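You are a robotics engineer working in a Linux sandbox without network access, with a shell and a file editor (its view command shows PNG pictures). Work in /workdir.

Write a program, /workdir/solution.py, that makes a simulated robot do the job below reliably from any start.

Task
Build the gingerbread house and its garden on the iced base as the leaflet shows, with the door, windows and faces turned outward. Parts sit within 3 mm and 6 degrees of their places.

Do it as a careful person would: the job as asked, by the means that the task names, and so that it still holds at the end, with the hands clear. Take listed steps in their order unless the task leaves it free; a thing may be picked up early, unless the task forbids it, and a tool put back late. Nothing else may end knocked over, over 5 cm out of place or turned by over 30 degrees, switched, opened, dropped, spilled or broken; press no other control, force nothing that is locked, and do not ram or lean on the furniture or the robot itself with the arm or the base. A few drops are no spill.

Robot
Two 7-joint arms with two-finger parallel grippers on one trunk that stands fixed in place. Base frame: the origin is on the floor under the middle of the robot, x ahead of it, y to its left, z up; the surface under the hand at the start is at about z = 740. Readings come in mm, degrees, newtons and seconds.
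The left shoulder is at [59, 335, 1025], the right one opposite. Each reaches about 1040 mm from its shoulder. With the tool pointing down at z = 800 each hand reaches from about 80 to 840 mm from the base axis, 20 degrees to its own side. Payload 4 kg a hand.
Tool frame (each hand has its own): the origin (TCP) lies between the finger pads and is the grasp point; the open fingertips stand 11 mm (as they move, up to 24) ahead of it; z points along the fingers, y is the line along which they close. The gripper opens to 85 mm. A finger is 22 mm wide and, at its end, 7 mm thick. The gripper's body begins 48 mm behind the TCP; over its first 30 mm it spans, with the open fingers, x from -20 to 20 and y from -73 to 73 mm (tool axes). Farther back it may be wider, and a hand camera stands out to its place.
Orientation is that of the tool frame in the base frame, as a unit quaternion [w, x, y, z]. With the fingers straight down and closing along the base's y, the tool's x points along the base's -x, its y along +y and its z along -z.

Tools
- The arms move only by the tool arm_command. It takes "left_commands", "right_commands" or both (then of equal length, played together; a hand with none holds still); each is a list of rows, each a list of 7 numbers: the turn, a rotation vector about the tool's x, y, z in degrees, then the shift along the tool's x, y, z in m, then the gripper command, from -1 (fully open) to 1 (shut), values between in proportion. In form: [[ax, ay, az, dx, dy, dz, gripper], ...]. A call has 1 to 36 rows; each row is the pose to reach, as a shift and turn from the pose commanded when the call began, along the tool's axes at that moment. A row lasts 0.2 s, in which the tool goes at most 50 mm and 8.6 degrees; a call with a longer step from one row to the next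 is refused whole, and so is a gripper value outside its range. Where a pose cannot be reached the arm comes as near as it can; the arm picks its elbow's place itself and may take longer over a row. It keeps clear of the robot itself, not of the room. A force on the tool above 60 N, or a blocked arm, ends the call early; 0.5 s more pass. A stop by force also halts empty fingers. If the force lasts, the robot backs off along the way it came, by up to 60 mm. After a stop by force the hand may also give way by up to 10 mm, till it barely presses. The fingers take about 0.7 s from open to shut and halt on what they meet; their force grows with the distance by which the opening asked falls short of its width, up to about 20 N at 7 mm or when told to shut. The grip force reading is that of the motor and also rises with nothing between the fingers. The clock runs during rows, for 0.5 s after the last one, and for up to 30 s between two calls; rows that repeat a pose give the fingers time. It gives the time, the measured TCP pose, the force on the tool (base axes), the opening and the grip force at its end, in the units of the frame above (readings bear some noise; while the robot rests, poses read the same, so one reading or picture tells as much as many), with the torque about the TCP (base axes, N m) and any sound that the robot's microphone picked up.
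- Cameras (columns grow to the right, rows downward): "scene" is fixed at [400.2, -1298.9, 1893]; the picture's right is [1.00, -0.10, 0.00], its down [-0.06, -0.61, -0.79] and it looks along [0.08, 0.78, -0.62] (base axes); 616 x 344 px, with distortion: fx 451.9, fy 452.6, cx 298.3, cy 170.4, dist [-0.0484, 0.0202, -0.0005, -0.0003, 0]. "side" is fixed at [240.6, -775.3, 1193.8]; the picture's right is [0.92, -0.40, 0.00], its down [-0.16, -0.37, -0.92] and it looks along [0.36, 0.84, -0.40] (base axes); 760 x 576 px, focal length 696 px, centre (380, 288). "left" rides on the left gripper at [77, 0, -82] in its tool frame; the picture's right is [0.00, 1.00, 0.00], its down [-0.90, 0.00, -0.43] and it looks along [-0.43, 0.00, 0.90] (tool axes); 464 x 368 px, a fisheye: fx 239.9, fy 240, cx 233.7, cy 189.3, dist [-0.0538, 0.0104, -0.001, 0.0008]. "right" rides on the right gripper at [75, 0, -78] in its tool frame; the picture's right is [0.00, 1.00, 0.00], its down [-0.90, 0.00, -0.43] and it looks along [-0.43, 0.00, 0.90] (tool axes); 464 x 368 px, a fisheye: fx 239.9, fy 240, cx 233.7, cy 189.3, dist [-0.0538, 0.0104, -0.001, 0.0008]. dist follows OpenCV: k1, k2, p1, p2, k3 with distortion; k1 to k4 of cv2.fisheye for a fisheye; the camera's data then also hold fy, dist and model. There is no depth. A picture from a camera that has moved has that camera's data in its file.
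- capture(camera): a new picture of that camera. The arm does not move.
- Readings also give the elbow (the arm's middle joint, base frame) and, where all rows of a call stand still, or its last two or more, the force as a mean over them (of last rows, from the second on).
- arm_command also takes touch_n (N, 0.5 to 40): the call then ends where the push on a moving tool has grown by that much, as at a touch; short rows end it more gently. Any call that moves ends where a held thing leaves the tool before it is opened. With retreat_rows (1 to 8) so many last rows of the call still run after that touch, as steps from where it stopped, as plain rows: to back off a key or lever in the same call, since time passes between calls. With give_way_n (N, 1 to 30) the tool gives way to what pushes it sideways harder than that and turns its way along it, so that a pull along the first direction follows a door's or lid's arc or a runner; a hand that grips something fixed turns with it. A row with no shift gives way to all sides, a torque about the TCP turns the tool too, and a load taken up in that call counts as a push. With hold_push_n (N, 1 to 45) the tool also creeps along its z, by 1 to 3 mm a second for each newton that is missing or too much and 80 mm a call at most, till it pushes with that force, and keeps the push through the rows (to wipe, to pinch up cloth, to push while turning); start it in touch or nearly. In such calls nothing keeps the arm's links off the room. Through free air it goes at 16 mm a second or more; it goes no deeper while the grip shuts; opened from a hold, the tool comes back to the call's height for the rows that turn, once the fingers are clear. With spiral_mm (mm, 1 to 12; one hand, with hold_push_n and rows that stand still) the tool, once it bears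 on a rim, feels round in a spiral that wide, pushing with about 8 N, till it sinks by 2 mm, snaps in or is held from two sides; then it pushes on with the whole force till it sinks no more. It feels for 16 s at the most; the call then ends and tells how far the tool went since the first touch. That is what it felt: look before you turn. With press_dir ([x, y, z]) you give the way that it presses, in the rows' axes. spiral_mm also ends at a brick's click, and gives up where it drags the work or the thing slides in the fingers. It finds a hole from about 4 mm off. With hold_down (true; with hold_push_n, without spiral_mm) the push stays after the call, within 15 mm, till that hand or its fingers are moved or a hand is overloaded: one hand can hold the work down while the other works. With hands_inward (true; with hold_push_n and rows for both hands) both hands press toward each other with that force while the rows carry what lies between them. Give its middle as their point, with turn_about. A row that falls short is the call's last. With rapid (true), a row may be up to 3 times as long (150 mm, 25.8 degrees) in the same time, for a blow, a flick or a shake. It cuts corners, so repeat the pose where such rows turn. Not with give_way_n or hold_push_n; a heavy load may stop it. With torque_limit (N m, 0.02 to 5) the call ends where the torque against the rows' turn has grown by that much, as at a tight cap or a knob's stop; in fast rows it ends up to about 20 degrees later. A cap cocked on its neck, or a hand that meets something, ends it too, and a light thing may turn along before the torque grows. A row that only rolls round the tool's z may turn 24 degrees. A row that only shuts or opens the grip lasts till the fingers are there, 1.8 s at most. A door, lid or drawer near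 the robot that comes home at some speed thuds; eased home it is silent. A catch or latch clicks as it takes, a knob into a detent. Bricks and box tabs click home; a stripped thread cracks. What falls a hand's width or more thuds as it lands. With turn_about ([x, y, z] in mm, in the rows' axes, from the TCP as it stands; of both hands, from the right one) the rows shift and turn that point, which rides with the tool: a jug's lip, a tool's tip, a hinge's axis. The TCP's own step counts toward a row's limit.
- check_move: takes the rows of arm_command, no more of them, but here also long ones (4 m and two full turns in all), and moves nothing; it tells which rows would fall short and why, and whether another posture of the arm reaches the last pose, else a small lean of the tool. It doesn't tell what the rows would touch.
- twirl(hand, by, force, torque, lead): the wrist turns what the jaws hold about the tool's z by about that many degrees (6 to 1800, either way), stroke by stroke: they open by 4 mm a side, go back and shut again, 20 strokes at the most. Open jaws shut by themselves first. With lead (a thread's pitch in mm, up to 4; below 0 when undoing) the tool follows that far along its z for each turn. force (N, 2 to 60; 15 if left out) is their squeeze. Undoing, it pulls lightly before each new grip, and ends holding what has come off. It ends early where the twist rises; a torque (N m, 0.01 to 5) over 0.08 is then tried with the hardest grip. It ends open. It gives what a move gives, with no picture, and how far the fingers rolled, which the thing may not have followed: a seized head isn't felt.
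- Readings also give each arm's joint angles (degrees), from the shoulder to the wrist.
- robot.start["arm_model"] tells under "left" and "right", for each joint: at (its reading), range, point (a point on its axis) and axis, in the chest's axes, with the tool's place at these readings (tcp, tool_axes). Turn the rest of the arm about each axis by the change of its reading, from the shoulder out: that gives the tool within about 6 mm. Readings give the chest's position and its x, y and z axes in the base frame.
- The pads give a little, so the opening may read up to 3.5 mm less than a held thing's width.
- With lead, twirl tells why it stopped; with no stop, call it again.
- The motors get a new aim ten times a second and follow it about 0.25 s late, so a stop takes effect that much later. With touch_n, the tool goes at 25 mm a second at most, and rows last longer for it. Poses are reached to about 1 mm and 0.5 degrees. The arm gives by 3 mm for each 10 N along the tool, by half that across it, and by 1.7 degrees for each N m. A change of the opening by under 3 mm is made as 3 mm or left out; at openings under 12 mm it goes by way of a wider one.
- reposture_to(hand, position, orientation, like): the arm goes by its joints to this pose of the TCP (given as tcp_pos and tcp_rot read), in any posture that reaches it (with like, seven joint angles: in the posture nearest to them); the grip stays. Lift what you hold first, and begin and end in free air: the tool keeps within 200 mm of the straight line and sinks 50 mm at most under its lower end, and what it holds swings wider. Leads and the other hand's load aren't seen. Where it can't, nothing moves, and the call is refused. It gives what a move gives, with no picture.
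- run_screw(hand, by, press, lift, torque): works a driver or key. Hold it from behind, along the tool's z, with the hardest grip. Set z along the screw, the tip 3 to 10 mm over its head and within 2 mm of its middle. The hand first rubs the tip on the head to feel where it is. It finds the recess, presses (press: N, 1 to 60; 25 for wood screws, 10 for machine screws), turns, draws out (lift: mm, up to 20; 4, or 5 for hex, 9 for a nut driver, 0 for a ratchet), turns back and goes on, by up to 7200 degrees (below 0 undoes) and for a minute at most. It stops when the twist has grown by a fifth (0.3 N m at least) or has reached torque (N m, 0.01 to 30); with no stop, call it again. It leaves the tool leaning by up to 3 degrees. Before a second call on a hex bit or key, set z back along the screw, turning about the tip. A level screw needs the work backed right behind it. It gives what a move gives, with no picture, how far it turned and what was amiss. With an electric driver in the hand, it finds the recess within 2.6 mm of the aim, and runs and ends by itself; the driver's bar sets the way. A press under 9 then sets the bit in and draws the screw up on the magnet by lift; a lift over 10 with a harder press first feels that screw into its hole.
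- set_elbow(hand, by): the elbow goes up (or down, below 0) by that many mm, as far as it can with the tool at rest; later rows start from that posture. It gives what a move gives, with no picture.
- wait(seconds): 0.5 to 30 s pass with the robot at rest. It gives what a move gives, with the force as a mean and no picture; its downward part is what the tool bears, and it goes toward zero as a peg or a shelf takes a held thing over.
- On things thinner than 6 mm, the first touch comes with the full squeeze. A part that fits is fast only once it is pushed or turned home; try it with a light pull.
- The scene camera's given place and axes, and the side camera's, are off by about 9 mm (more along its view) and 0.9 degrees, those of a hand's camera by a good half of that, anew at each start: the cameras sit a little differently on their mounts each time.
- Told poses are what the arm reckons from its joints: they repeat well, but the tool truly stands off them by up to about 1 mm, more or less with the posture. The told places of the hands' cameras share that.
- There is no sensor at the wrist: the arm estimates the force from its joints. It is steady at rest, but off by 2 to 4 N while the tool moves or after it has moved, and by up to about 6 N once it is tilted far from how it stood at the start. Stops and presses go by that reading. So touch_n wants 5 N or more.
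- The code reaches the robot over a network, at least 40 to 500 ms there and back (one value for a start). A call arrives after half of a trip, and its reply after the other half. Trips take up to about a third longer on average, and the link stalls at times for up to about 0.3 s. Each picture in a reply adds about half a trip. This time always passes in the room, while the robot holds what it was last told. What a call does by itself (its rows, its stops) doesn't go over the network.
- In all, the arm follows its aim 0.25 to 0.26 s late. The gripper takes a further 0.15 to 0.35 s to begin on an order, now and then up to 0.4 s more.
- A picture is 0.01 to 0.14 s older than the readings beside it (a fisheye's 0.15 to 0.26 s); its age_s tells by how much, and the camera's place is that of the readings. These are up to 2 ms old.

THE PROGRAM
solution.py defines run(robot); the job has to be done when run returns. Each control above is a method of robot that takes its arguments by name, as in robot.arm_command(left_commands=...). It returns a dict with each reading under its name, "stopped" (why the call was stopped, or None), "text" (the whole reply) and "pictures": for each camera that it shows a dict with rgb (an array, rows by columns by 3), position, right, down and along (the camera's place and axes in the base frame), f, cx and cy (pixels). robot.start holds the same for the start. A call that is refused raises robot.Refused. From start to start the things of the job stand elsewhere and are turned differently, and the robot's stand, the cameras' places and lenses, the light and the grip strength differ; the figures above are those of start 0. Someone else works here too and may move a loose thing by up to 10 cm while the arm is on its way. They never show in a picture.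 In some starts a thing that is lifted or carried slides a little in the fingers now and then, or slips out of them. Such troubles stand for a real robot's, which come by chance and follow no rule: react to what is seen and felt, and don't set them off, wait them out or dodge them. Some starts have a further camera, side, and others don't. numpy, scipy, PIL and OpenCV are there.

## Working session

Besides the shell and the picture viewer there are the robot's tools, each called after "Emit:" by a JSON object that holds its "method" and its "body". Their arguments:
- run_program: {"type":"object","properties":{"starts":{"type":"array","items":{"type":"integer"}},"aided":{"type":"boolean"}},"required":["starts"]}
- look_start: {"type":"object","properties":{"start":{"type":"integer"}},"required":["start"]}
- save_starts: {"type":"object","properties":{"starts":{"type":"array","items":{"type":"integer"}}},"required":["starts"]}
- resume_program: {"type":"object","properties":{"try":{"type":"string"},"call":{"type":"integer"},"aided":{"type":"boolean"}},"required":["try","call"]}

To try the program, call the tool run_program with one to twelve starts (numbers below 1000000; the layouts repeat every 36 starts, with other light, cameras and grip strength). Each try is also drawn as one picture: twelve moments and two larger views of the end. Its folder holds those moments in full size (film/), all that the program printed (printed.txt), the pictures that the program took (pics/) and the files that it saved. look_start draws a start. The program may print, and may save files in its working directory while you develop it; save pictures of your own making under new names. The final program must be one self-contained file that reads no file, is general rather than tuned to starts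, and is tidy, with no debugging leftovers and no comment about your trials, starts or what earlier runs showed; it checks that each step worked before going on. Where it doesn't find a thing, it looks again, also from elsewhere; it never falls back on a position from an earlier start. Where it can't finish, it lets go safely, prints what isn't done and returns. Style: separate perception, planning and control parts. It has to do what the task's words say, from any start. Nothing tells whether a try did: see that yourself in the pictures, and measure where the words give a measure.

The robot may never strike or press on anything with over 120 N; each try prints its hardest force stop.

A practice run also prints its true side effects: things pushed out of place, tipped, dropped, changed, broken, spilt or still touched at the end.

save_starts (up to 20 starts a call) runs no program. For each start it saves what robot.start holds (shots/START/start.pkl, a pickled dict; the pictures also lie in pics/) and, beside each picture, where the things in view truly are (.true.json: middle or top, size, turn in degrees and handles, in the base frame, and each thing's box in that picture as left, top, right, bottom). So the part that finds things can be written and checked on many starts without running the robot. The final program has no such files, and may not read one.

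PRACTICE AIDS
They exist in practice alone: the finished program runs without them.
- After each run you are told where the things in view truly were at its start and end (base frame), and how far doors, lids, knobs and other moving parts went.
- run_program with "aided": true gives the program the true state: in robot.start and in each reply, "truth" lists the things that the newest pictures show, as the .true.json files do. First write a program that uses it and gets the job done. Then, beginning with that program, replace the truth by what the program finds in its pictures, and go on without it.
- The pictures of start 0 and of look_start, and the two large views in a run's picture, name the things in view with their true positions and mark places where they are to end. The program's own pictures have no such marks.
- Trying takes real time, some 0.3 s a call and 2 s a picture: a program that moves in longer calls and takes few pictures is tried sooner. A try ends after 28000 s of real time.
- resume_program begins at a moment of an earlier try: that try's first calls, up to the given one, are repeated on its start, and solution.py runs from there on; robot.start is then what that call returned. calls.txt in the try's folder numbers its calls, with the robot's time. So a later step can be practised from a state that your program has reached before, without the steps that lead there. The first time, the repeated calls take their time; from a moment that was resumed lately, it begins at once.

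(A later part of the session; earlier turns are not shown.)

```bash
cd /workdir && cat src/6_job.py
```

```text
# =====================================================================================
# The job
# =====================================================================================

NOWHERE = frame(x=-5000)
NUDGES = [(0, 0), (0, 0), (1.8, 0), (-1.8, 0), (0, 1.4), (0, -1.4)]
CALIBRATION_VIEWS = [(160, 130), (70, 65), (130, 0), (70, -65), (110, -130)]
LOOKOUTS = [(500, 210), (680, 100), (420, 400), (680, 380), (380, 60), (810, 280)]


def persist(action, tries):
    """Does an action, and again after each setback."""
    for _ in range(tries):
        try:
            return action()
        except Setback as setback:
            reason = str(setback)
            print("Setback: %s." % reason)
    raise Trouble(reason)


class Builder:
    def __init__(self, robot):
        readings = dict(robot.start)
        self.arms = {side: Arm(robot, side, readings) for side in SHOULDERS}
        self.arms["left"].other, self.arms["right"].other = self.arms["right"], self.arms["left"]
        self.scene, self.steps, self.filled = Scene(), leaflet_steps(), {}
        self.origin = None, None    # where the part in the hand came from
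        self.homes = {}             # where each roof lay when it was first picked up
        self.misplaced = None       # a part and its place, while it is being set again
        self.base = self.scene.add(Thing("base", BASE, NOWHERE))
        for name, contents in RACK_CONTENTS.items():
            rack = self.scene.add(Thing(name, RACK, NOWHERE))
            for entry in contents:
                self.scene.add(Thing(*entry, rack))
        for name, model in (("first roof", ROOF), ("second roof", ROOF), ("leaflet", LEAFLET)):
            self.scene.add(Thing(name, model, NOWHERE))
        self.stick = self.scene.add(Thing("peppermint stick", STICK, NOWHERE))

    # ---- Looking

    def use(self, side):
        """Gives one arm, with the other out of its way."""
        arm = self.arms[side]
        self.park(arm.other)
        if arm.read("joint angles")[1] < 0 and not arm.load:
            self.park(arm)
        return arm

    def park(self, arm):
        spot = np.array([440.0, 620.0 * arm.sign, 1070.0])
        if norm(arm.pose[:3, 3] - spot) > 30:
            arm.travel(tool_pose(arm.side, spot, -UP, np.clip(arm.twist, -140, 140)), self.scene)
        if not arm.load:
            arm.reset_posture()

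    def look_at(self, side, target, distance, twist_angle=None, tilt=(0.0, 0.0, 0.0)):
        arm = self.use(side)
        twist_angle = np.clip(arm.twist, -140, 140) if twist_angle is None else twist_angle
        arm.travel(gaze(side, target, distance, twist_angle, tilt), self.scene, None if arm.load else 85.0)
        return arm.look()

    def look_around(self, near):
        """Pictures of the whole table, one by one, beginning near a point."""
        spots = [np.array([x, y * sign, TABLE_Z]) for x, y in LOOKOUTS for sign in (1, -1)]
        for spot in sorted(spots, key=lambda spot: norm(spot - near)):
            yield self.look_at(nearer_side(spot), spot, 260, 0.0 if spot[0] > 750 else None)

    def views_of(self, arm, part, count):
        """Pictures of a part from several sides, one by one."""
        for pose in itertools.islice(viewpoints(self.scene, arm.side, arm.twist, part), count):
            with contextlib.suppress(Trouble):
                arm.travel(pose, self.scene, 85.0)
            yield arm.look()

    def search(self, thing):
        """Finds a thing that lies on the table."""
        if thing is not self.stick and thing.model not in FOOTPRINTS:
            raise Trouble("the %s has fallen over" % thing.name)
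        for view in self.look_around(thing.pose[:3, 3]):
            if (self.spot_stick([view]) if thing is self.stick else self.spot_roof(view, thing) if thing.model is ROOF
                    else locate(self.scene, [view], thing)):
                return
        raise Trouble("the %s was not found" % thing.name)

    def search_if_lost(self, thing):
        if not in_work_area(thing.pose[:3, 3]):
            self.search(thing)

    def spot_stick(self, views):
        pose = (find_trapped_stick if lies_on_stick(self.base) else find_stick)(self.scene, views)
        if pose is not None:
            same_way = pose[:3, 0] @ self.stick.pose[:3, 0] > 0
            self.stick.put(pose if same_way else along_line(pose[:3, 3], -pose[:3, 0]), None)
        return pose is not None

    def spot_roof(self, view, roof):
        """Looks for a roof in a picture, and measures it from two more sides if it is there."""
        before, pose = roof.pose, find_roof(self.scene, view, roof)
        if pose is None:
            return False
        roof.put(pose, None)
        views = [view, *self.views_of(self.use(nearer_side(pose[:3, 3])), roof, 2)]
        fit = self.scene.fit(views, roof, ANYHOW, (10, 5, 3, 2))
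        roof.put(fit.change @ pose if fit.score > 0.5 else before, None)
        return fit.score > 0.5

    def raise_hands(self):
        for arm in sorted(self.arms.values(), key=lambda arm: arm.sign * arm.pose[1, 3]):
            arm.travel(tool_pose(arm.side, np.array([500.0, 210.0 * arm.sign, 1160.0]), -UP, 145.0 * arm.sign), self.scene)

    def survey(self):
        """Finds all things from high above, then works out the errors of arms and cameras at the base."""
        self.raise_hands()
        overviews = [arm.look() for arm in self.arms.values()]
        things = [thing for thing in self.scene if thing.model in FOOTPRINTS]
        for thing in [thing for thing in things if not locate(self.scene, overviews, thing) and thing.model is not ROOF]:
            self.search(thing)
        views = [self.look_at(side, self.base.pose[:3, 3], distance, angle * self.arms[side].sign, 0.25 * direction(90 + 144 * k))
                 for side in ("right", "left") for k, (distance, angle) in enumerate(CALIBRATION_VIEWS)]
        before = [(arm.calibration, arm.calibration.values) for arm in self.arms.values()]
        calibrate(views + overviews, self.scene, False)
        if min(calibrate(views + overviews, self.scene, not lies_on_stick(self.base))[:len(views)]) < 0.5:
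            for calibration, values in before:
                calibration.values = values
            raise Setback("the base could not be measured")
        for thing in things[1:]:
            locate(self.scene, overviews, thing)
            self.search_if_lost(thing)
            thing.put(on_table(thing.model, thing.pose), None)
        self.stick.put(NOWHERE, None)
        self.spot_stick(views + overviews)

    def anchor_base(self):
        """Measures the base anew after it has moved."""
        self.search(self.base)
        side = min(self.arms, key=lambda side: self.arms[side].load is not None)
        views = [self.look_at(side, self.base.pose[:3, 3], 190, angle) for angle in (-70, 70)]
        if not confirm(self.scene, views, self.base):
            raise Setback("the base does not keep still")

    def sight(self, view, part):
        """Refits a part that is to be picked up. Tells whether it was seen."""
        if part is self.stick:
            return self.spot_stick([view])
        support = part.parent or part
        if support is not self.base and not confirm(self.scene, [view], support):
            return False
        if part.parent:
            sigma = IN_HOLE if part.model is CANE else IN_SLOT if support is self.base else IN_RACK
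            fit = self.scene.fit([view], part, sigma, (12, 6, 3, 2))
            part.correct(fit.change)
            return fit.score > 0.3
        return True

    # ---- Handling

    def pick(self, pick):
        """Takes hold of a part."""
        arm, part, hold = self.use(pick.side), pick.part, pick.hold
        tip = np.array([0.0, 0.0, fingertip(hold.wide)])

        def above(rise):
            tool = pick.tool(pick.lean, rise)
            return within_reach(arm.side, tool, apply(tool, tip))

        expected = part.pose
        arm.travel(above(55), self.scene, pick.opening(pick.lean))
        if not self.sight(arm.look(), part):
            self.search(part.parent or part)
            raise Setback("the %s was not in its place" % part.name)
        if max(gap(expected, part.pose)) > 12:
            raise Setback("the %s has moved" % part.name)
        if pick.opening(pick.lean) > arm.asked + 3:
            arm.grip(pick.opening(pick.lean))
        arm.follow([above(40)], 15)
        if arm.follow([above(rise) for rise in (25, 15, 0)], 3.5, touch_n=TOUCH):
            arm.follow([above(rise) for rise in (15, 25, 55)], 10)
            raise Setback("the hand touched something at the %s" % part.name)
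        if arm.asked > hold.wide + 3:
            arm.grip(hold.wide)
        if not arm.grasp(hold):
            arm.follow([above(rise) for rise in (15, 25, 55)], 10)
            raise Setback("the hand missed the %s" % part.name)
        error = to_step(inverse(arm.pose) @ pick.tool(pick.lean)) * (1, 0, 1, 0, 1, 0)
        self.origin = part.parent, part.local
        if part.model is ROOF:
            self.homes.setdefault(part, part.pose)
        part.parent, part.local, arm.load = arm, from_step(error) @ inverse(hold.tool), part

    def seat(self, plan, support):
        """Where the held part is let go."""
        return (support.pose if support else np.eye(4)) @ plan.goal @ plan.place.release

    def watch(self, plan, support):
        """Measures the held part and what it goes into, with the hand's own camera. False if the base is not there."""
        arm, part = self.arms[plan.pick.side], plan.pick.part
        view = arm.look()
        if support is self.base and not register(self.scene, view):
            return False
        if plan.pick.hold.by_faces:
            part.correct(self.scene.fit([view], part, SIDEWAYS, (6, 3, 2), arm.pose @ frame(z=12)).change)
            measure_edge_on(self.scene, view, part, arm.pose, SLIPS)
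        else:
            measure_in_hand(self.scene, view, part, arm.pose)
        if part.model is CANE and support is self.base:
            measure_stem(self.scene, view, part)
        return True

    def line_up(self, plan, support):
        """Holds the part over its place and measures both, again if they were far from where they were thought to be."""
        arm, part = self.arms[plan.pick.side], plan.pick.part
        for _ in range(4):
            hover = self.seat(plan, support) @ plan.hover
            if strain(arm.side, hover @ inverse(part.local)) > 1.08:
                raise Setback("the %s has slid too far in the hand" % part.name)
            if max(gap(part.pose, hover)) > 12:
                self.use(arm.side).travel(hover @ inverse(part.local), self.scene)
            else:
                arm.follow([hover @ inverse(part.local)], 5)
            if not self.watch(plan, support):
                self.anchor_base()
            elif gap(part.pose, self.seat(plan, support) @ plan.hover)[0] < 4:
                return

    def went_in(self, plan, goal):
        """Tells whether the held part is well into its place. One that missed has slid up between the fingers."""
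        arm, part, seen = self.arms[plan.pick.side], plan.pick.part, True
        if plan.pick.hold.by_faces:
            measure_edge_on(self.scene, arm.look(), part, arm.pose, RISES)
        elif part.model is not STICK:
            seen = measure_rise(self.scene, arm.look(), part)
        return (inverse(goal) @ part.pose)[2, 3] < (0.6 if seen else 0.25) * min(plan.place.depth, TAB_DEPTH)

    def put(self, plan, support):
        """Brings the held part to its place and lets go once it is in."""
        arm, part, place = self.arms[plan.pick.side], plan.pick.part, plan.place
        for nudge in NUDGES:
            self.line_up(plan, support)
            goal, held = self.seat(plan, support) @ frame(*nudge), part.local
            arm.follow([goal @ plan.over(place.depth + rise) @ inverse(held) for rise in (HOVER, 3)], 5)
            way = [(goal @ plan.over(rise) - part.pose)[:3, 3] for rise in (place.entry + 1, 0)]
            arm.shift(way, 2.5, touch_n=TOUCH)
            stop = (inverse(goal) @ part.pose)[2, 3]
            if self.went_in(plan, goal):
                return self.let_go(plan.pick, support)
            part.local = held @ frame(z=np.clip(max(place.entry, TAB_DEPTH) + 2 - stop, 0, (inverse(held) @ part.local)[2, 3]))
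            arm.shift([goal[:3, 2] * (place.depth + HOVER - (inverse(goal) @ part.pose)[2, 3])], 5)
        raise Setback("the %s does not go in" % part.name)

    def let_go(self, pick, support):
        arm = self.arms[pick.side]
        away = arm.unload(support).pose[:3, :3] @ pick.hold.way_out
        arm.grip(pick.hold.loose)
        back = shifted(arm.pose, away * 50)
        arm.follow([shifted(arm.pose, away * 25), within_reach(arm.side, back, back[:3, 3])], 10)

    def spin(self, cane, angle):
        """Turns a cane in its hole."""
        pick, support = spinning_pick(self.scene, cane, angle), cane.parent
        if pick is None:
            raise Setback("the %s cannot be turned" % cane.name)
        self.pick(pick)
        self.arms[pick.side].follow([spun(cane.pose, part) @ inverse(cane.local) for part in np.linspace(0, angle, 13)[1:]], 5)
        self.let_go(pick, support)

    def straighten(self, cane):
        """Pinches the hook of a cane in its hole. That turns it true if it has twisted between the fingers."""
        if pinch := pinching_pick(self.scene, cane):
            arm, above = self.use(pinch.side), pinch.tool(0, 25)
            arm.travel(within_reach(arm.side, above, above[:3, 3]), self.scene, pinch.hold.wide)
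            if register(self.scene, arm.look()) and not arm.follow([pinch.tool(0, 15), pinch.tool(0)], 3.5, touch_n=TOUCH):
                arm.grip(pinch.hold.squeezed)
                arm.grip(pinch.hold.wide)
            arm.follow([pinch.tool(0, 20)], 6)

    def carry(self, plan, support):
        """Takes a part to a place, or back to where it was if that fails."""
        arm, part = self.arms[plan.pick.side], plan.pick.part
        try:
            if plan.pick.spin:
                self.spin(part, plan.pick.spin)
                plan.pick.spin = 0
            self.pick(plan.pick)
            arm.carry_off(self.seat(plan, support) @ plan.hover @ inverse(part.local), self.scene)
            self.put(plan, support)
        except Dropped:
            self.search(part)
            raise
        except Trouble:
            origin, local = self.origin
            with contextlib.suppress(Trouble):
                if arm.load:
                    self.put(Plan(plan.pick, Place("old place", part.model, [local]), local), origin)
            if arm.load:
                self.set_down(arm)
                raise Trouble("the %s had to be laid aside" % part.name) from None
            raise

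    def set_down(self, arm):
        """Lowers a part that can go nowhere onto a free spot of the table, or else onto what lies under it."""
        def drop():
            return UP * (TABLE_Z - apply(arm.load.pose, arm.load.model.cloud)[:, 2].min())

        with contextlib.suppress(Trouble):
            across = (parking_places(self.scene, np.zeros(3))[0].poses[0] - arm.load.pose)[:3, 3] * (1, 1, 0)
            arm.travel(shifted(arm.pose, across + drop() + UP * 25), self.scene)
        with contextlib.suppress(Trouble):
            if arm.load:
                arm.shift([drop()], 3.5, touch_n=TOUCH)
                arm.unload(None)
            arm.grip(arm.opening + 12)
            arm.shift([UP * 40], 8)

    def sightings(self, plan):
        """Looks at a part that was let go from up to three sides, one by one. Gives its pose on the base each time it is seen."""
        arm, part, before = self.use(plan.pick.side), plan.pick.part, self.base.pose
        part.put(before @ plan.goal, self.base)
        for view in self.views_of(arm, part, 3):
            seen = register(self.scene, view) and measure(self.scene, view, part, ROD_LET_GO.get(part.model, LET_GO))
            found, part.local = part.local, plan.goal
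            if max(gap(before, self.base.pose)) < 3:      # so small a change is the arm's error rather than the base's
                self.base.put(before, None)
            if seen:
                yield found

    def check(self, plan, looks=3):
        """Tells whether a part that was let go sits in its place; None if it cannot be seen."""
        errors = []
        for pose in itertools.islice(self.sightings(plan), looks):
            if plan.place.accepts(plan.goal, pose):
                return True
            errors.append(to_step(inverse(plan.goal) @ pose))
        if not errors:
            return None
        plan.pick.part.local = plan.goal @ from_step(np.median(errors, axis=0))
        return False

    def centre_stick(self, plan):
        """Checks the stick on the ridge, and pushes it true by an end where need be."""
        for _ in range(2):
            if (verdict := self.check(plan, 1)) is not False:
                break
            side, start, shift = end_push(self.stick, self.base.pose @ plan.goal)
            arm, back = self.use(side), -4 * unit(shift)
            with contextlib.suppress(Setback):
                arm.travel(shifted(start, UP * 25), self.scene, 0.0)
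                arm.follow([start, shifted(start, shift)], 3.5, touch_n=TOUCH)
                arm.shift([back, back + UP * 25], 6)
        else:
            verdict = self.check(plan)
        if verdict is None and any(self.spot_stick([view]) for view in self.look_around(self.base.pose[:3, 3])):
            raise Setback("the stick has fallen off the ridge")
        return verdict

    def move_base(self, move):
        """Moves the base over the table and measures it anew."""
        if move is None:
            raise Trouble("the base cannot be moved")
        hands, before = [(self.arms[side], tool) for side, tool in move.tools.items()], self.base.pose
        arm, line = self.use(hands[0][0].side), unit(move.shift)
        if len(hands) == 2:
            self.park(arm)
        for hand, tool in hands:
            above = shifted(tool, UP * 40)
            hand.travel(within_reach(hand.side, above, above[:3, 3]), self.scene, 85.0)
        if register(self.scene, arm.look()) and max(gap(before, self.base.pose)) < 3:
            if not any(hand.follow([shifted(tool, UP * 20), tool], 4, touch_n=TOUCH) for hand, tool in hands):
                if len(hands) == 2:
                    arm.heave(move.shift)
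                else:
                    arm.shift([move.shift + line * Move.GAP], 5, touch_n=2 * TOUCH)
                self.base.put(shifted(before, line * ((arm.pose - hands[0][1])[:3, 3] @ line - Move.GAP)), None)
            for hand, tool in hands:
                back = 6 * unit((tool - before)[:3, 3] * (1, 1, 0)) * (len(hands) == 1)
                hand.shift([back, back + UP * 25], 6)
        persist(self.anchor_base if self.filled else self.survey, 3)

    # ---- The steps

    def level_base(self):
        """Gets the stick from under the base, if it lies there."""
        poses = []
        for _ in range(12):
            if not lies_on_stick(self.base):
                return
            poses.append(self.base.pose)
            self.move_base(move := baring_move(self.scene, poses))
            if len(move.tools) == 1:
                poses.clear()
        raise Trouble("the stick cannot be got from under the base")

    def make_room(self):
        """Moves the stick out of the way, and the base to where all its places are within reach."""
        for _ in range(5):
            with contextlib.suppress(Trouble):      # a stick that cannot be seen yet is not in the way
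                self.search_if_lost(self.stick)
            push = reaching_push(self.scene, self.open_steps(), [self.stick])
            shift = push.shift if push else np.zeros(3)
            if min(stick_margins(self.scene, shift)) < STICK_ROOM:
                if plan := parking_plan(self.scene, shift, picks_for(self.scene, self.stick)):
                    self.carry(plan, None)
                elif stick_margins(self.scene, shift)[2] < 30:
                    push = freeing_push(self.scene)
            if push is None:
                return
            self.move_base(push)

    def best_plan(self, parts, places):
        """The plan to begin with, or None. A part that has fallen onto something may be in the way, so it goes first."""
        plans = step_plans(self.scene, parts, places, self.base.pose)
        found = [plan for limit in (1.0, 1.035) for _, plan in pair_up(plans, self.base.pose, limit) if plan]
        return max(found, key=lambda plan: plan.pick.part.parent is None and plan.pick.part.pose[2, 3] > TABLE_Z + 4, default=None)

    def bring_within_reach(self, part):
        """Moves a part that cannot be taken to its place as it lies, or else the base."""
        if part is self.stick:
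            self.make_room()
        elif part in self.homes and (plan := return_plan(self.scene, part, self.homes[part])):
            self.carry(plan, None)
        elif push := reaching_push(self.scene, self.open_steps()):
            self.move_base(push)

    def fill_next(self):
        """Fills one of the places of the first step that is not done."""
        places, used = self.open_steps()[0], self.filled.values()
        parts = [thing for thing in self.scene if thing.model is places[0].model and thing.name not in used]
        parts, places = self.misplaced or (parts, places)
        self.search_if_lost(parts[0])
        if relay := relay_plan(self.scene, parts[0]):
            self.carry(relay, parts[0].parent)
        plan = self.best_plan(parts, places)
        if plan is None:
            if self.misplaced and parts[0].parent is self.base:
                return self.tick_off(parts[0], places[0], False)
            self.bring_within_reach(parts[0])
            raise Setback("the %s is out of reach" % places[0].name)
        part, place = plan.pick.part, plan.place
        self.carry(plan, self.base)
        if part.model is CANE:
            part.local = plan.goal
            with contextlib.suppress(Trouble):
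                self.straighten(part)
        verdict = self.centre_stick(plan) if part is self.stick else self.check(plan)
        if verdict is False and part is not self.stick and not self.misplaced:
            self.misplaced = [part], [place]
            raise Setback("the %s does not sit in its place" % place.name)
        if verdict is None and part.model not in ROD_LET_GO:
            raise Trouble("the %s is not seen in its place" % place.name)
        self.tick_off(part, place, verdict)

    def tick_off(self, part, place, confirmed):
        if not confirmed:
            print("The %s could not be confirmed in its place." % place.name)
        self.filled[place.name], self.misplaced = part.name, None

    def open_steps(self):
        steps = ([place for place in places if place.name not in self.filled] for places in self.steps)
        return [places for places in steps if places]

    def build(self):
        try:
            persist(self.survey, 3)
            persist(self.level_base, 6)
            persist(self.make_room, 5)
            while self.open_steps():
                persist(self.fill_next, 6)
        except Exception as trouble:    # whatever stops the job, the hands end empty and clear
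            missing = [place.name for places in self.open_steps() for place in places]
            print("Stopped: %s. Not done: %s." % (trouble, ", ".join(missing)))
            for arm in self.arms.values():
                if arm.load:
                    self.set_down(arm)
        with contextlib.suppress(Trouble):
            self.raise_hands()


def run(robot):
    Builder(robot).build()
```

Emit:
{"method": "run_program", "body": {"starts": [168,169,170,171,172,173,174,175,176,177,178,179]}}

```text
start 168: the program ran to its end; ended at 825 s after 339 calls; force stops 0; side effects: none; picture: runs/088_start168/film.png
truly, at the start (base frame, mm): iced gingerbread base middle [479.0, 15.0, 748.0], turned -160.0 degrees; gingerbread wall middle [644.0, 379.0, 783.0], turned -84.0 degrees; gingerbread wall middle [692.0, 384.0, 783.0], turned -84.0 degrees; gingerbread door gable middle [740.0, 388.0, 813.0], turned -84.0 degrees; gingerbread window gable middle [788.0, 393.0, 813.0], turned -84.0 degrees; gingerbread fence middle [589.0, -267.0, 770.0], turned -80.0 degrees; gingerbread fence middle [607.0, -370.0, 770.0], turned -80.0 degrees; gingerbread man middle [650.0, -238.0, 787.0], turned -80.0 degrees; snowman cookie middle [663.0, -312.0, 781.0], turned -80.0 degrees; forked tree cookie middle [717.0, -245.0, 790.0], turned -80.0 degrees; pointed tree cookie middle [735.0, -347.0, 794.0], turned -80.0 degrees; gingerbread roof middle [460.0, 295.0, 753.0], turned 74.0 degrees; candy cane middle [657.0, -394.0, 784.0], turned -80.0 degrees; gingerbread roof middle [335.0, -248.0, 753.0], turned -53.0 degrees; candy cane middle [696.0, -387.0, 784.0], turned -80.0 degrees; peppermint stick middle [550.0, 79.0, 761.0], turned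 -116.0 degrees
truly, at the end (base frame, mm): iced gingerbread base middle [479.0, 15.0, 748.0], turned -160.0 degrees; gingerbread wall middle [472.0, -24.0, 793.0], turned -70.0 degrees; gingerbread wall middle [566.0, 10.0, 793.0], turned 110.0 degrees; gingerbread door gable middle [502.0, 41.0, 811.0], turned -160.0 degrees; gingerbread window gable middle [535.0, -53.0, 811.0], turned 20.0 degrees; gingerbread fence middle [550.0, 138.0, 768.0], turned -160.0 degrees; gingerbread fence middle [346.0, 66.0, 768.0], turned -160.0 degrees; gingerbread man middle [418.0, 69.0, 785.0], turned -160.0 degrees; snowman cookie middle [369.0, 13.0, 779.0], turned -160.0 degrees; forked tree cookie middle [398.0, -67.0, 788.0], turned -160.0 degrees; pointed tree cookie middle [397.0, -67.0, 804.0], turned -71.0 degrees; gingerbread roof middle [472.0, -20.0, 854.0], turned -160.0 degrees; candy cane middle [454.0, 90.0, 782.0], turned -161.0 degrees; gingerbread roof middle [564.0, 13.0, 854.0], turned 20.0 degrees; candy cane middle [519.0, 114.0, 782.0], turned 20.0 degrees; peppermint stick middle [519.0, -6.0, 884.0], turned -160.0 degrees

start 169: the program ran to its end; ended at 946 s after 389 calls; force stops 0; side effects: none; picture: runs/088_start169/film.png
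truly, at the start (base frame, mm): iced gingerbread base middle [546.0, 195.0, 748.0], turned 1.0 degrees; gingerbread wall middle [659.0, 482.0, 783.0], turned -94.0 degrees; gingerbread wall middle [707.0, 479.0, 783.0], turned -94.0 degrees; gingerbread door gable middle [755.0, 476.0, 813.0], turned -94.0 degrees; gingerbread window gable middle [803.0, 472.0, 813.0], turned -94.0 degrees; gingerbread fence middle [673.0, -123.0, 770.0], turned -87.0 degrees; gingerbread fence middle [678.0, -227.0, 770.0], turned -87.0 degrees; gingerbread man middle [737.0, -102.0, 787.0], turned -87.0 degrees; snowman cookie middle [741.0, -177.0, 781.0], turned -87.0 degrees; forked tree cookie middle [802.0, -116.0, 790.0], turned -87.0 degrees; pointed tree cookie middle [808.0, -220.0, 794.0], turned -87.0 degrees; gingerbread roof middle [518.0, 462.0, 753.0], turned -163.0 degrees; candy cane middle [725.0, -257.0, 784.0], turned -87.0 degrees; gingerbread roof middle [425.0, -127.0, 753.0], turned 152.0 degrees; candy cane middle [765.0, -255.0, 784.0], turned -87.0 degrees; peppermint stick middle [495.0, 237.0, 761.0], turned -91.0 degrees
truly, at the end (base frame, mm): iced gingerbread base middle [538.0, 126.0, 748.0], turned 1.0 degrees; gingerbread wall middle [457.0, 158.0, 793.0], turned -88.0 degrees; gingerbread wall middle [558.0, 161.0, 793.0], turned 92.0 degrees; gingerbread door gable middle [509.0, 110.0, 811.0], turned 2.0 degrees; gingerbread window gable middle [506.0, 210.0, 811.0], turned -178.0 degrees; gingerbread fence middle [648.0, 36.0, 768.0], turned 2.0 degrees; gingerbread fence middle [433.0, 31.0, 768.0], turned 2.0 degrees; gingerbread man middle [580.0, 55.0, 785.0], turned 2.0 degrees; snowman cookie middle [644.0, 93.0, 779.0], turned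 2.0 degrees; forked tree cookie middle [642.0, 179.0, 788.0], turned 1.0 degrees; pointed tree cookie middle [643.0, 178.0, 804.0], turned -88.0 degrees; gingerbread roof middle [557.0, 162.0, 854.0], turned 2.0 degrees; candy cane middle [538.0, 46.0, 782.0], turned 1.0 degrees; gingerbread roof middle [458.0, 158.0, 854.0], turned -178.0 degrees; candy cane middle [469.0, 44.0, 782.0], turned -178.0 degrees; peppermint stick middle [507.0, 161.0, 884.0], turned -178.0 degrees
Setback: the peppermint stick has moved.

start 170: the program ran to its end; ended at 937 s after 360 calls; force stops 0; side effects: gb cane0 is still touched; picture: runs/088_start170/film.png
truly, at the start (base frame, mm): iced gingerbread base middle [537.0, 58.0, 748.0], turned 160.0 degrees; gingerbread wall middle [622.0, 334.0, 783.0], turned -91.0 degrees; gingerbread wall middle [670.0, 333.0, 783.0], turned -91.0 degrees; gingerbread door gable middle [718.0, 332.0, 813.0], turned -91.0 degrees; gingerbread window gable middle [766.0, 332.0, 813.0], turned -91.0 degrees; gingerbread fence middle [614.0, -242.0, 770.0], turned -89.0 degrees; gingerbread fence middle [615.0, -346.0, 770.0], turned -89.0 degrees; gingerbread man middle [679.0, -223.0, 787.0], turned -89.0 degrees; snowman cookie middle [680.0, -298.0, 781.0], turned -89.0 degrees; forked tree cookie middle [744.0, -240.0, 790.0], turned -89.0 degrees; pointed tree cookie middle [745.0, -344.0, 794.0], turned -89.0 degrees; gingerbread roof middle [437.0, 413.0, 753.0], turned 118.0 degrees; candy cane middle [661.0, -378.0, 784.0], turned -89.0 degrees; gingerbread roof middle [370.0, -239.0, 753.0], turned -168.0 degrees; candy cane middle [701.0, -377.0, 784.0], turned -89.0 degrees; peppermint stick middle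 [717.0, 144.0, 745.0], turned -171.0 degrees
truly, at the end (base frame, mm): iced gingerbread base middle [504.0, 17.0, 748.0], turned 160.0 degrees; gingerbread wall middle [473.0, -10.0, 793.0], turned -110.0 degrees; gingerbread wall middle [566.0, -44.0, 793.0], turned 70.0 degrees; gingerbread door gable middle [537.0, 20.0, 811.0], turned 160.0 degrees; gingerbread window gable middle [502.0, -74.0, 811.0], turned -20.0 degrees; gingerbread fence middle [434.0, 141.0, 768.0], turned 160.0 degrees; gingerbread fence middle [636.0, 66.0, 768.0], turned 160.0 degrees; gingerbread man middle [491.0, 98.0, 785.0], turned 159.0 degrees; snowman cookie middle [417.0, 86.0, 779.0], turned 160.0 degrees; forked tree cookie middle [388.0, 6.0, 788.0], turned 160.0 degrees; pointed tree cookie middle [388.0, 6.0, 804.0], turned -110.0 degrees; gingerbread roof middle [566.0, -43.0, 854.0], turned -20.0 degrees; candy cane middle [499.0, -211.0, 1116.0], turned 100.0 degrees; gingerbread roof middle [473.0, -10.0, 854.0], turned 160.0 degrees; candy cane middle [597.0, 67.0, 782.0], turned -20.0 degrees; peppermint stick middle [520.0, -26.0, 884.0], turned 160.0 degrees
Stopped: the front cane has fallen over. Not done: right cane.

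start 171: the program ran to its end; ended at 1095 s after 404 calls; force stops 0; side effects: none; picture: runs/088_start171/film.png
truly, at the start (base frame, mm): iced gingerbread base middle [575.0, 85.0, 748.0], turned -166.0 degrees; gingerbread wall middle [675.0, 392.0, 783.0], turned -90.0 degrees; gingerbread wall middle [723.0, 392.0, 783.0], turned -90.0 degrees; gingerbread door gable middle [771.0, 392.0, 813.0], turned -90.0 degrees; gingerbread window gable middle [819.0, 392.0, 813.0], turned -90.0 degrees; gingerbread fence middle [618.0, -228.0, 770.0], turned -61.0 degrees; gingerbread fence middle [667.0, -319.0, 770.0], turned -61.0 degrees; gingerbread man middle [666.0, -181.0, 787.0], turned -61.0 degrees; snowman cookie middle [702.0, -247.0, 781.0], turned -61.0 degrees; forked tree cookie middle [732.0, -166.0, 790.0], turned -61.0 degrees; pointed tree cookie middle [782.0, -257.0, 794.0], turned -61.0 degrees; gingerbread roof middle [557.0, 478.0, 753.0], turned -159.0 degrees; candy cane middle [723.0, -326.0, 784.0], turned -61.0 degrees; gingerbread roof middle [471.0, -182.0, 753.0], turned -7.0 degrees; candy cane middle [758.0, -307.0, 784.0], turned -61.0 degrees; peppermint stick middle [597.0, 155.0, 761.0], turned -66.0 degrees
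truly, at the end (base frame, mm): iced gingerbread base middle [544.0, 73.0, 748.0], turned -166.0 degrees; gingerbread wall middle [533.0, 34.0, 793.0], turned -76.0 degrees; gingerbread wall middle [630.0, 58.0, 793.0], turned 104.0 degrees; gingerbread door gable middle [569.0, 94.0, 811.0], turned -166.0 degrees; gingerbread window gable middle [594.0, -3.0, 811.0], turned 14.0 degrees; gingerbread fence middle [626.0, 189.0, 768.0], turned -166.0 degrees; gingerbread fence middle [417.0, 136.0, 768.0], turned -165.0 degrees; gingerbread man middle [488.0, 133.0, 785.0], turned -166.0 degrees; snowman cookie middle [434.0, 81.0, 779.0], turned -166.0 degrees; forked tree cookie middle [455.0, -1.0, 788.0], turned -166.0 degrees; pointed tree cookie middle [455.0, -1.0, 804.0], turned -76.0 degrees; gingerbread roof middle [534.0, 34.0, 854.0], turned -166.0 degrees; candy cane middle [526.0, 151.0, 782.0], turned -166.0 degrees; gingerbread roof middle [629.0, 58.0, 854.0], turned 14.0 degrees; candy cane middle [593.0, 168.0, 782.0], turned 15.0 degrees; peppermint stick middle [582.0, 45.0, 884.0], turned -166.0 degrees

start 172: the program ran to its end; ended at 951 s after 391 calls; force stops 0; side effects: none; picture: runs/088_start172/film.png
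truly, at the start (base frame, mm): iced gingerbread base middle [613.0, -79.0, 748.0], turned 5.0 degrees; gingerbread wall middle [657.0, 215.0, 783.0], turned -93.0 degrees; gingerbread wall middle [705.0, 212.0, 783.0], turned -93.0 degrees; gingerbread door gable middle [753.0, 209.0, 813.0], turned -93.0 degrees; gingerbread window gable middle [801.0, 206.0, 813.0], turned -93.0 degrees; gingerbread fence middle [682.0, -303.0, 770.0], turned -90.0 degrees; gingerbread fence middle [682.0, -407.0, 770.0], turned -90.0 degrees; gingerbread man middle [747.0, -285.0, 787.0], turned -90.0 degrees; snowman cookie middle [747.0, -360.0, 781.0], turned -90.0 degrees; forked tree cookie middle [812.0, -303.0, 790.0], turned -90.0 degrees; pointed tree cookie middle [812.0, -407.0, 794.0], turned -90.0 degrees; gingerbread roof middle [478.0, 190.0, 753.0], turned 147.0 degrees; candy cane middle [727.0, -439.0, 784.0], turned -90.0 degrees; gingerbread roof middle [545.0, -411.0, 753.0], turned -26.0 degrees; candy cane middle [767.0, -439.0, 784.0], turned -90.0 degrees; peppermint stick middle [709.0, -203.0, 745.0], turned -89.0 degrees
truly, at the end (base frame, mm): iced gingerbread base middle [491.0, -56.0, 748.0], turned 5.0 degrees; gingerbread wall middle [407.0, -29.0, 793.0], turned -84.0 degrees; gingerbread wall middle [507.0, -20.0, 793.0], turned 95.0 degrees; gingerbread door gable middle [462.0, -74.0, 811.0], turned 6.0 degrees; gingerbread window gable middle [453.0, 26.0, 811.0], turned -175.0 degrees; gingerbread fence middle [607.0, -138.0, 768.0], turned 5.0 degrees; gingerbread fence middle [392.0, -158.0, 768.0], turned 5.0 degrees; gingerbread man middle [537.0, -124.0, 785.0], turned 6.0 degrees; snowman cookie middle [599.0, -81.0, 779.0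], turned 6.0 degrees; forked tree cookie middle [591.0, 4.0, 788.0], turned 5.0 degrees; pointed tree cookie middle [591.0, 4.0, 804.0], turned -84.0 degrees; gingerbread roof middle [408.0, -29.0, 854.0], turned -175.0 degrees; candy cane middle [428.0, -142.0, 782.0], turned -175.0 degrees; gingerbread roof middle [506.0, -20.0, 854.0], turned 5.0 degrees; candy cane middle [497.0, -135.0, 782.0], turned 5.0 degrees; peppermint stick middle [457.0, -24.0, 884.0], turned 5.0 degrees

start 173: the program ran to its end; ended at 844 s after 344 calls; force stops 0; side effects: none; picture: runs/088_start173/film.png
truly, at the start (base frame, mm): iced gingerbread base middle [563.0, 38.0, 748.0], turned -20.0 degrees; gingerbread wall middle [576.0, 344.0, 783.0], turned -75.0 degrees; gingerbread wall middle [622.0, 356.0, 783.0], turned -75.0 degrees; gingerbread door gable middle [669.0, 369.0, 813.0], turned -75.0 degrees; gingerbread window gable middle [715.0, 381.0, 813.0], turned -75.0 degrees; gingerbread fence middle [589.0, -268.0, 770.0], turned -70.0 degrees; gingerbread fence middle [625.0, -366.0, 770.0], turned -70.0 degrees; gingerbread man middle [644.0, -229.0, 787.0], turned -70.0 degrees; snowman cookie middle [670.0, -299.0, 781.0], turned -70.0 degrees; forked tree cookie middle [711.0, -223.0, 790.0], turned -70.0 degrees; pointed tree cookie middle [747.0, -321.0, 794.0], turned -70.0 degrees; gingerbread roof middle [457.0, 434.0, 753.0], turned 3.0 degrees; candy cane middle [678.0, -381.0, 784.0], turned -70.0 degrees; gingerbread roof middle [421.0, -257.0, 753.0], turned -46.0 degrees; candy cane middle [716.0, -367.0, 784.0], turned -70.0 degrees; peppermint stick middle [528.0, 98.0, 761.0], turned -85.0 degrees
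truly, at the end (base frame, mm): iced gingerbread base middle [563.0, 38.0, 748.0], turned -20.0 degrees; gingerbread wall middle [595.0, 64.0, 793.0], turned 70.0 degrees; gingerbread wall middle [501.0, 98.0, 793.0], turned -110.0 degrees; gingerbread door gable middle [530.0, 34.0, 811.0], turned -20.0 degrees; gingerbread window gable middle [564.0, 128.0, 811.0], turned 160.0 degrees; gingerbread fence middle [633.0, -86.0, 768.0], turned -20.0 degrees; gingerbread fence middle [431.0, -11.0, 768.0], turned -20.0 degrees; gingerbread man middle [576.0, -44.0, 785.0], turned -20.0 degrees; snowman cookie middle [650.0, -31.0, 779.0], turned -20.0 degrees; forked tree cookie middle [679.0, 49.0, 788.0], turned -20.0 degrees; pointed tree cookie middle [680.0, 48.0, 804.0], turned 70.0 degrees; gingerbread roof middle [593.0, 64.0, 854.0], turned -20.0 degrees; candy cane middle [470.0, -12.0, 782.0], turned 160.0 degrees; gingerbread roof middle [501.0, 98.0, 854.0], turned 160.0 degrees; candy cane middle [535.0, -36.0, 782.0], turned -20.0 degrees; peppermint stick middle [547.0, 82.0, 884.0], turned -20.0 degrees

start 174: the program ran to its end; ended at 774 s after 350 calls; force stops 0; side effects: none; picture: runs/088_start174/film.png
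truly, at the start (base frame, mm): iced gingerbread base middle [593.0, 35.0, 748.0], turned 4.0 degrees; gingerbread wall middle [606.0, 400.0, 783.0], turned -93.0 degrees; gingerbread wall middle [654.0, 398.0, 783.0], turned -93.0 degrees; gingerbread door gable middle [702.0, 395.0, 813.0], turned -93.0 degrees; gingerbread window gable middle [749.0, 392.0, 813.0], turned -93.0 degrees; gingerbread fence middle [677.0, -180.0, 770.0], turned -92.0 degrees; gingerbread fence middle [674.0, -284.0, 770.0], turned -92.0 degrees; gingerbread man middle [743.0, -164.0, 787.0], turned -92.0 degrees; snowman cookie middle [741.0, -239.0, 781.0], turned -92.0 degrees; forked tree cookie middle [807.0, -184.0, 790.0], turned -92.0 degrees; pointed tree cookie middle [804.0, -288.0, 794.0], turned -92.0 degrees; gingerbread roof middle [390.0, 278.0, 753.0], turned 173.0 degrees; candy cane middle [718.0, -318.0, 784.0], turned -92.0 degrees; gingerbread roof middle [456.0, -235.0, 753.0], turned -118.0 degrees; candy cane middle [758.0, -319.0, 784.0], turned -92.0 degrees; peppermint stick middle [528.0, 216.0, 745.0], turned -165.0 degrees
truly, at the end (base frame, mm): iced gingerbread base middle [593.0, 35.0, 748.0], turned 4.0 degrees; gingerbread wall middle [511.0, 65.0, 793.0], turned -86.0 degrees; gingerbread wall middle [611.0, 72.0, 793.0], turned 94.0 degrees; gingerbread door gable middle [565.0, 18.0, 811.0], turned 4.0 degrees; gingerbread window gable middle [558.0, 118.0, 811.0], turned -176.0 degrees; gingerbread fence middle [492.0, -63.0, 768.0], turned 4.0 degrees; gingerbread fence middle [708.0, -49.0, 768.0], turned 4.0 degrees; gingerbread man middle [638.0, -34.0, 785.0], turned 5.0 degrees; snowman cookie middle [700.0, 7.0, 779.0], turned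 4.0 degrees; forked tree cookie middle [695.0, 92.0, 788.0], turned 4.0 degrees; pointed tree cookie middle [696.0, 92.0, 804.0], turned -86.0 degrees; gingerbread roof middle [512.0, 66.0, 854.0], turned -176.0 degrees; candy cane middle [597.0, -45.0, 782.0], turned 4.0 degrees; gingerbread roof middle [610.0, 72.0, 854.0], turned 4.0 degrees; candy cane middle [528.0, -49.0, 782.0], turned -176.0 degrees; peppermint stick middle [610.0, -25.0, 761.0], turned -80.0 degrees

start 175: the program ran to its end; ended at 1122 s after 435 calls; force stops 0; side effects: none; picture: runs/088_start175/film.png
truly, at the start (base frame, mm): iced gingerbread base middle [571.0, -6.0, 748.0], turned 151.0 degrees; gingerbread wall middle [654.0, 332.0, 783.0], turned -91.0 degrees; gingerbread wall middle [701.0, 331.0, 783.0], turned -91.0 degrees; gingerbread door gable middle [749.0, 330.0, 813.0], turned -91.0 degrees; gingerbread window gable middle [797.0, 329.0, 813.0], turned -91.0 degrees; gingerbread fence middle [665.0, -283.0, 770.0], turned -95.0 degrees; gingerbread fence middle [655.0, -387.0, 770.0], turned -95.0 degrees; gingerbread man middle [731.0, -271.0, 787.0], turned -95.0 degrees; snowman cookie middle [724.0, -346.0, 781.0], turned -95.0 degrees; forked tree cookie middle [794.0, -295.0, 790.0], turned -95.0 degrees; pointed tree cookie middle [785.0, -399.0, 794.0], turned -95.0 degrees; gingerbread roof middle [425.0, 283.0, 753.0], turned -146.0 degrees; candy cane middle [697.0, -423.0, 784.0], turned -95.0 degrees; gingerbread roof middle [458.0, -308.0, 753.0], turned 101.0 degrees; candy cane middle [737.0, -427.0, 784.0], turned -95.0 degrees; peppermint stick middle [535.0, 33.0, 761.0], turned 71.0 degrees
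truly, at the end (base frame, mm): iced gingerbread base middle [527.0, -6.0, 748.0], turned 151.0 degrees; gingerbread wall middle [493.0, -27.0, 793.0], turned -119.0 degrees; gingerbread wall middle [580.0, -76.0, 793.0], turned 61.0 degrees; gingerbread door gable middle [561.0, -7.0, 811.0], turned 151.0 degrees; gingerbread window gable middle [512.0, -95.0, 811.0], turned -29.0 degrees; gingerbread fence middle [478.0, 128.0, 768.0], turned 151.0 degrees; gingerbread fence middle [666.0, 23.0, 768.0], turned 151.0 degrees; gingerbread man middle [527.0, 77.0, 785.0], turned 151.0 degrees; snowman cookie middle [453.0, 76.0, 779.0], turned 151.0 degrees; forked tree cookie middle [411.0, 1.0, 788.0], turned 151.0 degrees; pointed tree cookie middle [412.0, 1.0, 804.0], turned -119.0 degrees; gingerbread roof middle [580.0, -74.0, 854.0], turned -29.0 degrees; candy cane middle [567.0, 63.0, 782.0], turned 151.0 degrees; gingerbread roof middle [494.0, -27.0, 854.0], turned 151.0 degrees; candy cane middle [627.0, 29.0, 782.0], turned -28.0 degrees; peppermint stick middle [537.0, -51.0, 884.0], turned -29.0 degrees

start 176: the program ran to its end; ended at 797 s after 349 calls; force stops 0; side effects: none; picture: runs/088_start176/film.png
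truly, at the start (base frame, mm): iced gingerbread base middle [567.0, 43.0, 748.0], turned -11.0 degrees; gingerbread wall middle [647.0, 392.0, 783.0], turned -98.0 degrees; gingerbread wall middle [695.0, 385.0, 783.0], turned -98.0 degrees; gingerbread door gable middle [742.0, 379.0, 813.0], turned -98.0 degrees; gingerbread window gable middle [790.0, 373.0, 813.0], turned -98.0 degrees; gingerbread fence middle [632.0, -260.0, 770.0], turned -80.0 degrees; gingerbread fence middle [651.0, -362.0, 770.0], turned -80.0 degrees; gingerbread man middle [693.0, -231.0, 787.0], turned -80.0 degrees; snowman cookie middle [706.0, -304.0, 781.0], turned -80.0 degrees; forked tree cookie middle [760.0, -237.0, 790.0], turned -80.0 degrees; pointed tree cookie middle [779.0, -339.0, 794.0], turned -80.0 degrees; gingerbread roof middle [412.0, 379.0, 753.0], turned 59.0 degrees; candy cane middle [701.0, -386.0, 784.0], turned -80.0 degrees; gingerbread roof middle [418.0, -178.0, 753.0], turned -86.0 degrees; candy cane middle [740.0, -379.0, 784.0], turned -80.0 degrees; peppermint stick middle [597.0, 128.0, 761.0], turned 6.0 degrees
truly, at the end (base frame, mm): iced gingerbread base middle [567.0, 43.0, 748.0], turned -11.0 degrees; gingerbread wall middle [495.0, 93.0, 793.0], turned -101.0 degrees; gingerbread wall middle [594.0, 73.0, 793.0], turned 79.0 degrees; gingerbread door gable middle [535.0, 34.0, 811.0], turned -11.0 degrees; gingerbread window gable middle [555.0, 132.0, 811.0], turned 169.0 degrees; gingerbread fence middle [654.0, -69.0, 768.0], turned -11.0 degrees; gingerbread fence middle [444.0, -26.0, 768.0], turned -11.0 degrees; gingerbread man middle [592.0, -36.0, 785.0], turned -11.0 degrees; snowman cookie middle [663.0, -12.0, 779.0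], turned -11.0 degrees; forked tree cookie middle [680.0, 71.0, 788.0], turned -11.0 degrees; pointed tree cookie middle [681.0, 71.0, 804.0], turned 79.0 degrees; gingerbread roof middle [593.0, 73.0, 854.0], turned -11.0 degrees; candy cane middle [550.0, -35.0, 782.0], turned -11.0 degrees; gingerbread roof middle [497.0, 93.0, 854.0], turned 169.0 degrees; candy cane middle [482.0, -22.0, 782.0], turned 169.0 degrees; peppermint stick middle [545.0, 83.0, 884.0], turned -11.0 degrees

start 177: the program ran to its end; ended at 867 s after 354 calls; force stops 0; side effects: none; picture: runs/088_start177/film.png
truly, at the start (base frame, mm): iced gingerbread base middle [552.0, 47.0, 748.0], turned -176.0 degrees; gingerbread wall middle [629.0, 375.0, 783.0], turned -86.0 degrees; gingerbread wall middle [677.0, 378.0, 783.0], turned -86.0 degrees; gingerbread door gable middle [724.0, 382.0, 813.0], turned -86.0 degrees; gingerbread window gable middle [772.0, 386.0, 813.0], turned -86.0 degrees; gingerbread fence middle [622.0, -206.0, 770.0], turned -92.0 degrees; gingerbread fence middle [617.0, -310.0, 770.0], turned -92.0 degrees; gingerbread man middle [687.0, -191.0, 787.0], turned -92.0 degrees; snowman cookie middle [684.0, -266.0, 781.0], turned -92.0 degrees; forked tree cookie middle [751.0, -211.0, 790.0], turned -92.0 degrees; pointed tree cookie middle [747.0, -315.0, 794.0], turned -92.0 degrees; gingerbread roof middle [493.0, 372.0, 753.0], turned 17.0 degrees; candy cane middle [661.0, -344.0, 784.0], turned -92.0 degrees; gingerbread roof middle [410.0, -190.0, 753.0], turned -149.0 degrees; candy cane middle [701.0, -346.0, 784.0], turned -92.0 degrees; peppermint stick middle [561.0, 22.0, 761.0], turned 80.0 degrees
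truly, at the end (base frame, mm): iced gingerbread base middle [552.0, 47.0, 748.0], turned -176.0 degrees; gingerbread wall middle [536.0, 10.0, 793.0], turned -85.0 degrees; gingerbread wall middle [635.0, 19.0, 793.0], turned 94.0 degrees; gingerbread door gable middle [581.0, 64.0, 811.0], turned -175.0 degrees; gingerbread window gable middle [589.0, -36.0, 811.0], turned 5.0 degrees; gingerbread fence middle [652.0, 147.0, 768.0], turned -175.0 degrees; gingerbread fence middle [438.0, 131.0, 768.0], turned -176.0 degrees; gingerbread man middle [507.0, 115.0, 785.0], turned -176.0 degrees; snowman cookie middle [445.0, 73.0, 779.0], turned -176.0 degrees; forked tree cookie middle [451.0, -11.0, 788.0], turned -175.0 degrees; pointed tree cookie middle [452.0, -12.0, 804.0], turned -86.0 degrees; gingerbread roof middle [634.0, 18.0, 854.0], turned 5.0 degrees; candy cane middle [547.0, 127.0, 782.0], turned -176.0 degrees; gingerbread roof middle [536.0, 10.0, 854.0], turned -175.0 degrees; candy cane middle [616.0, 132.0, 782.0], turned 4.0 degrees; peppermint stick middle [585.0, 15.0, 884.0], turned -175.0 degrees

start 178: the program ran to its end; ended at 820 s after 358 calls; force stops 0; side effects: none; picture: runs/088_start178/film.png
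truly, at the start (base frame, mm): iced gingerbread base middle [450.0, 48.0, 748.0], turned 13.0 degrees; gingerbread wall middle [607.0, 362.0, 783.0], turned -105.0 degrees; gingerbread wall middle [653.0, 350.0, 783.0], turned -105.0 degrees; gingerbread door gable middle [699.0, 337.0, 813.0], turned -105.0 degrees; gingerbread window gable middle [746.0, 324.0, 813.0], turned -105.0 degrees; gingerbread fence middle [648.0, -235.0, 770.0], turned -94.0 degrees; gingerbread fence middle [640.0, -339.0, 770.0], turned -94.0 degrees; gingerbread man middle [714.0, -222.0, 787.0], turned -94.0 degrees; snowman cookie middle [709.0, -297.0, 781.0], turned -94.0 degrees; forked tree cookie middle [778.0, -245.0, 790.0], turned -94.0 degrees; pointed tree cookie middle [770.0, -348.0, 794.0], turned -94.0 degrees; gingerbread roof middle [408.0, 343.0, 753.0], turned -120.0 degrees; candy cane middle [683.0, -374.0, 784.0], turned -94.0 degrees; gingerbread roof middle [483.0, -253.0, 753.0], turned 66.0 degrees; candy cane middle [723.0, -377.0, 784.0], turned -94.0 degrees; peppermint stick middle [614.0, -46.0, 745.0], turned 132.0 degrees
truly, at the end (base frame, mm): iced gingerbread base middle [450.0, 48.0, 748.0], turned 13.0 degrees; gingerbread wall middle [364.0, 64.0, 793.0], turned -78.0 degrees; gingerbread wall middle [462.0, 87.0, 793.0], turned 103.0 degrees; gingerbread door gable middle [424.0, 27.0, 811.0], turned 13.0 degrees; gingerbread window gable middle [402.0, 124.0, 811.0], turned -167.0 degrees; gingerbread fence middle [576.0, -19.0, 768.0], turned 13.0 degrees; gingerbread fence middle [365.0, -65.0, 768.0], turned 13.0 degrees; gingerbread man middle [505.0, -13.0, 785.0], turned 13.0 degrees; snowman cookie middle [560.0, 37.0, 779.0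], turned 13.0 degrees; forked tree cookie middle [542.0, 120.0, 788.0], turned 13.0 degrees; pointed tree cookie middle [542.0, 121.0, 804.0], turned -77.0 degrees; gingerbread roof middle [365.0, 65.0, 854.0], turned -167.0 degrees; candy cane middle [466.0, -30.0, 782.0], turned 12.0 degrees; gingerbread roof middle [461.0, 86.0, 854.0], turned 13.0 degrees; candy cane middle [398.0, -43.0, 782.0], turned -171.0 degrees; peppermint stick middle [413.0, 75.0, 884.0], turned 13.0 degrees

start 179: the program ran to its end; ended at 953 s after 376 calls; force stops 0; side effects: none; picture: runs/088_start179/film.png
truly, at the start (base frame, mm): iced gingerbread base middle [536.0, 31.0, 748.0], turned 176.0 degrees; gingerbread wall middle [601.0, 322.0, 783.0], turned -82.0 degrees; gingerbread wall middle [649.0, 328.0, 783.0], turned -82.0 degrees; gingerbread door gable middle [696.0, 335.0, 813.0], turned -82.0 degrees; gingerbread window gable middle [744.0, 342.0, 813.0], turned -82.0 degrees; gingerbread fence middle [657.0, -250.0, 770.0], turned -85.0 degrees; gingerbread fence middle [667.0, -353.0, 770.0], turned -85.0 degrees; gingerbread man middle [720.0, -226.0, 787.0], turned -85.0 degrees; snowman cookie middle [727.0, -300.0, 781.0], turned -85.0 degrees; forked tree cookie middle [786.0, -237.0, 790.0], turned -85.0 degrees; pointed tree cookie middle [796.0, -341.0, 794.0], turned -85.0 degrees; gingerbread roof middle [432.0, 273.0, 753.0], turned 157.0 degrees; candy cane middle [715.0, -381.0, 784.0], turned -85.0 degrees; gingerbread roof middle [536.0, -307.0, 753.0], turned -12.0 degrees; candy cane middle [755.0, -378.0, 784.0], turned -85.0 degrees; peppermint stick middle [633.0, 49.0, 761.0], turned 106.0 degrees
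truly, at the end (base frame, mm): iced gingerbread base middle [494.0, 19.0, 748.0], turned 176.0 degrees; gingerbread wall middle [472.0, -14.0, 793.0], turned -94.0 degrees; gingerbread wall middle [572.0, -22.0, 793.0], turned 86.0 degrees; gingerbread door gable middle [525.0, 32.0, 811.0], turned 176.0 degrees; gingerbread window gable middle [519.0, -68.0, 811.0], turned -4.0 degrees; gingerbread fence middle [392.0, 118.0, 768.0], turned 176.0 degrees; gingerbread fence middle [608.0, 104.0, 768.0], turned 176.0 degrees; gingerbread man middle [459.0, 94.0, 785.0], turned 176.0 degrees; snowman cookie middle [392.0, 61.0, 779.0], turned 176.0 degrees; forked tree cookie middle [386.0, -25.0, 788.0], turned 176.0 degrees; pointed tree cookie middle [386.0, -24.0, 804.0], turned -93.0 degrees; gingerbread roof middle [571.0, -21.0, 854.0], turned -4.0 degrees; candy cane middle [501.0, 98.0, 782.0], turned 173.0 degrees; gingerbread roof middle [473.0, -15.0, 854.0], turned 176.0 degrees; candy cane middle [570.0, 92.0, 782.0], turned -4.0 degrees; peppermint stick middle [522.0, -19.0, 884.0], turned -4.0 degrees
```

```bash
cd /workdir && tail -n 40 runs/088_start170/calls.txt | cut -c1-260; ls runs/088_start170/pics | tail -n 12
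```

```text
321 843.4 s arm_command
322 843.6 s capture
323 850.3 s arm_command
324 850.5 s capture
325 852.1 s arm_command
326 855.4 s arm_command
327 856.9 s arm_command
328 858.5 s arm_command
329 860.0 s arm_command
330 861.9 s arm_command
331 867.2 s arm_command
332 868.4 s arm_command
333 868.6 s capture
334 871.0 s arm_command
335 873.0 s arm_command
336 873.2 s capture
337 875.1 s arm_command
338 877.2 s arm_command
339 882.5 s arm_command
340 885.0 s reposture_to
341 889.0 s arm_command
342 890.2 s arm_command
343 890.4 s capture
344 893.2 s arm_command
345 895.1 s arm_command
346 896.6 s arm_command
347 898.3 s arm_command
348 902.4 s arm_command
349 908.3 s arm_command
350 908.5 s capture
351 913.6 s arm_command
352 913.9 s capture
353 915.4 s arm_command
354 918.7 s arm_command
355 920.8 s arm_command
356 922.8 s arm_command
357 928.0 s arm_command
358 930.3 s arm_command
359 935.5 s arm_command
360 937.0 s arm_command
364_right.json
364_right.png
374_right.json
374_right.png
377_right.json
377_right.png
384_left.json
384_left.png
391_right.json
391_right.png
394_right.json
394_right.png
```

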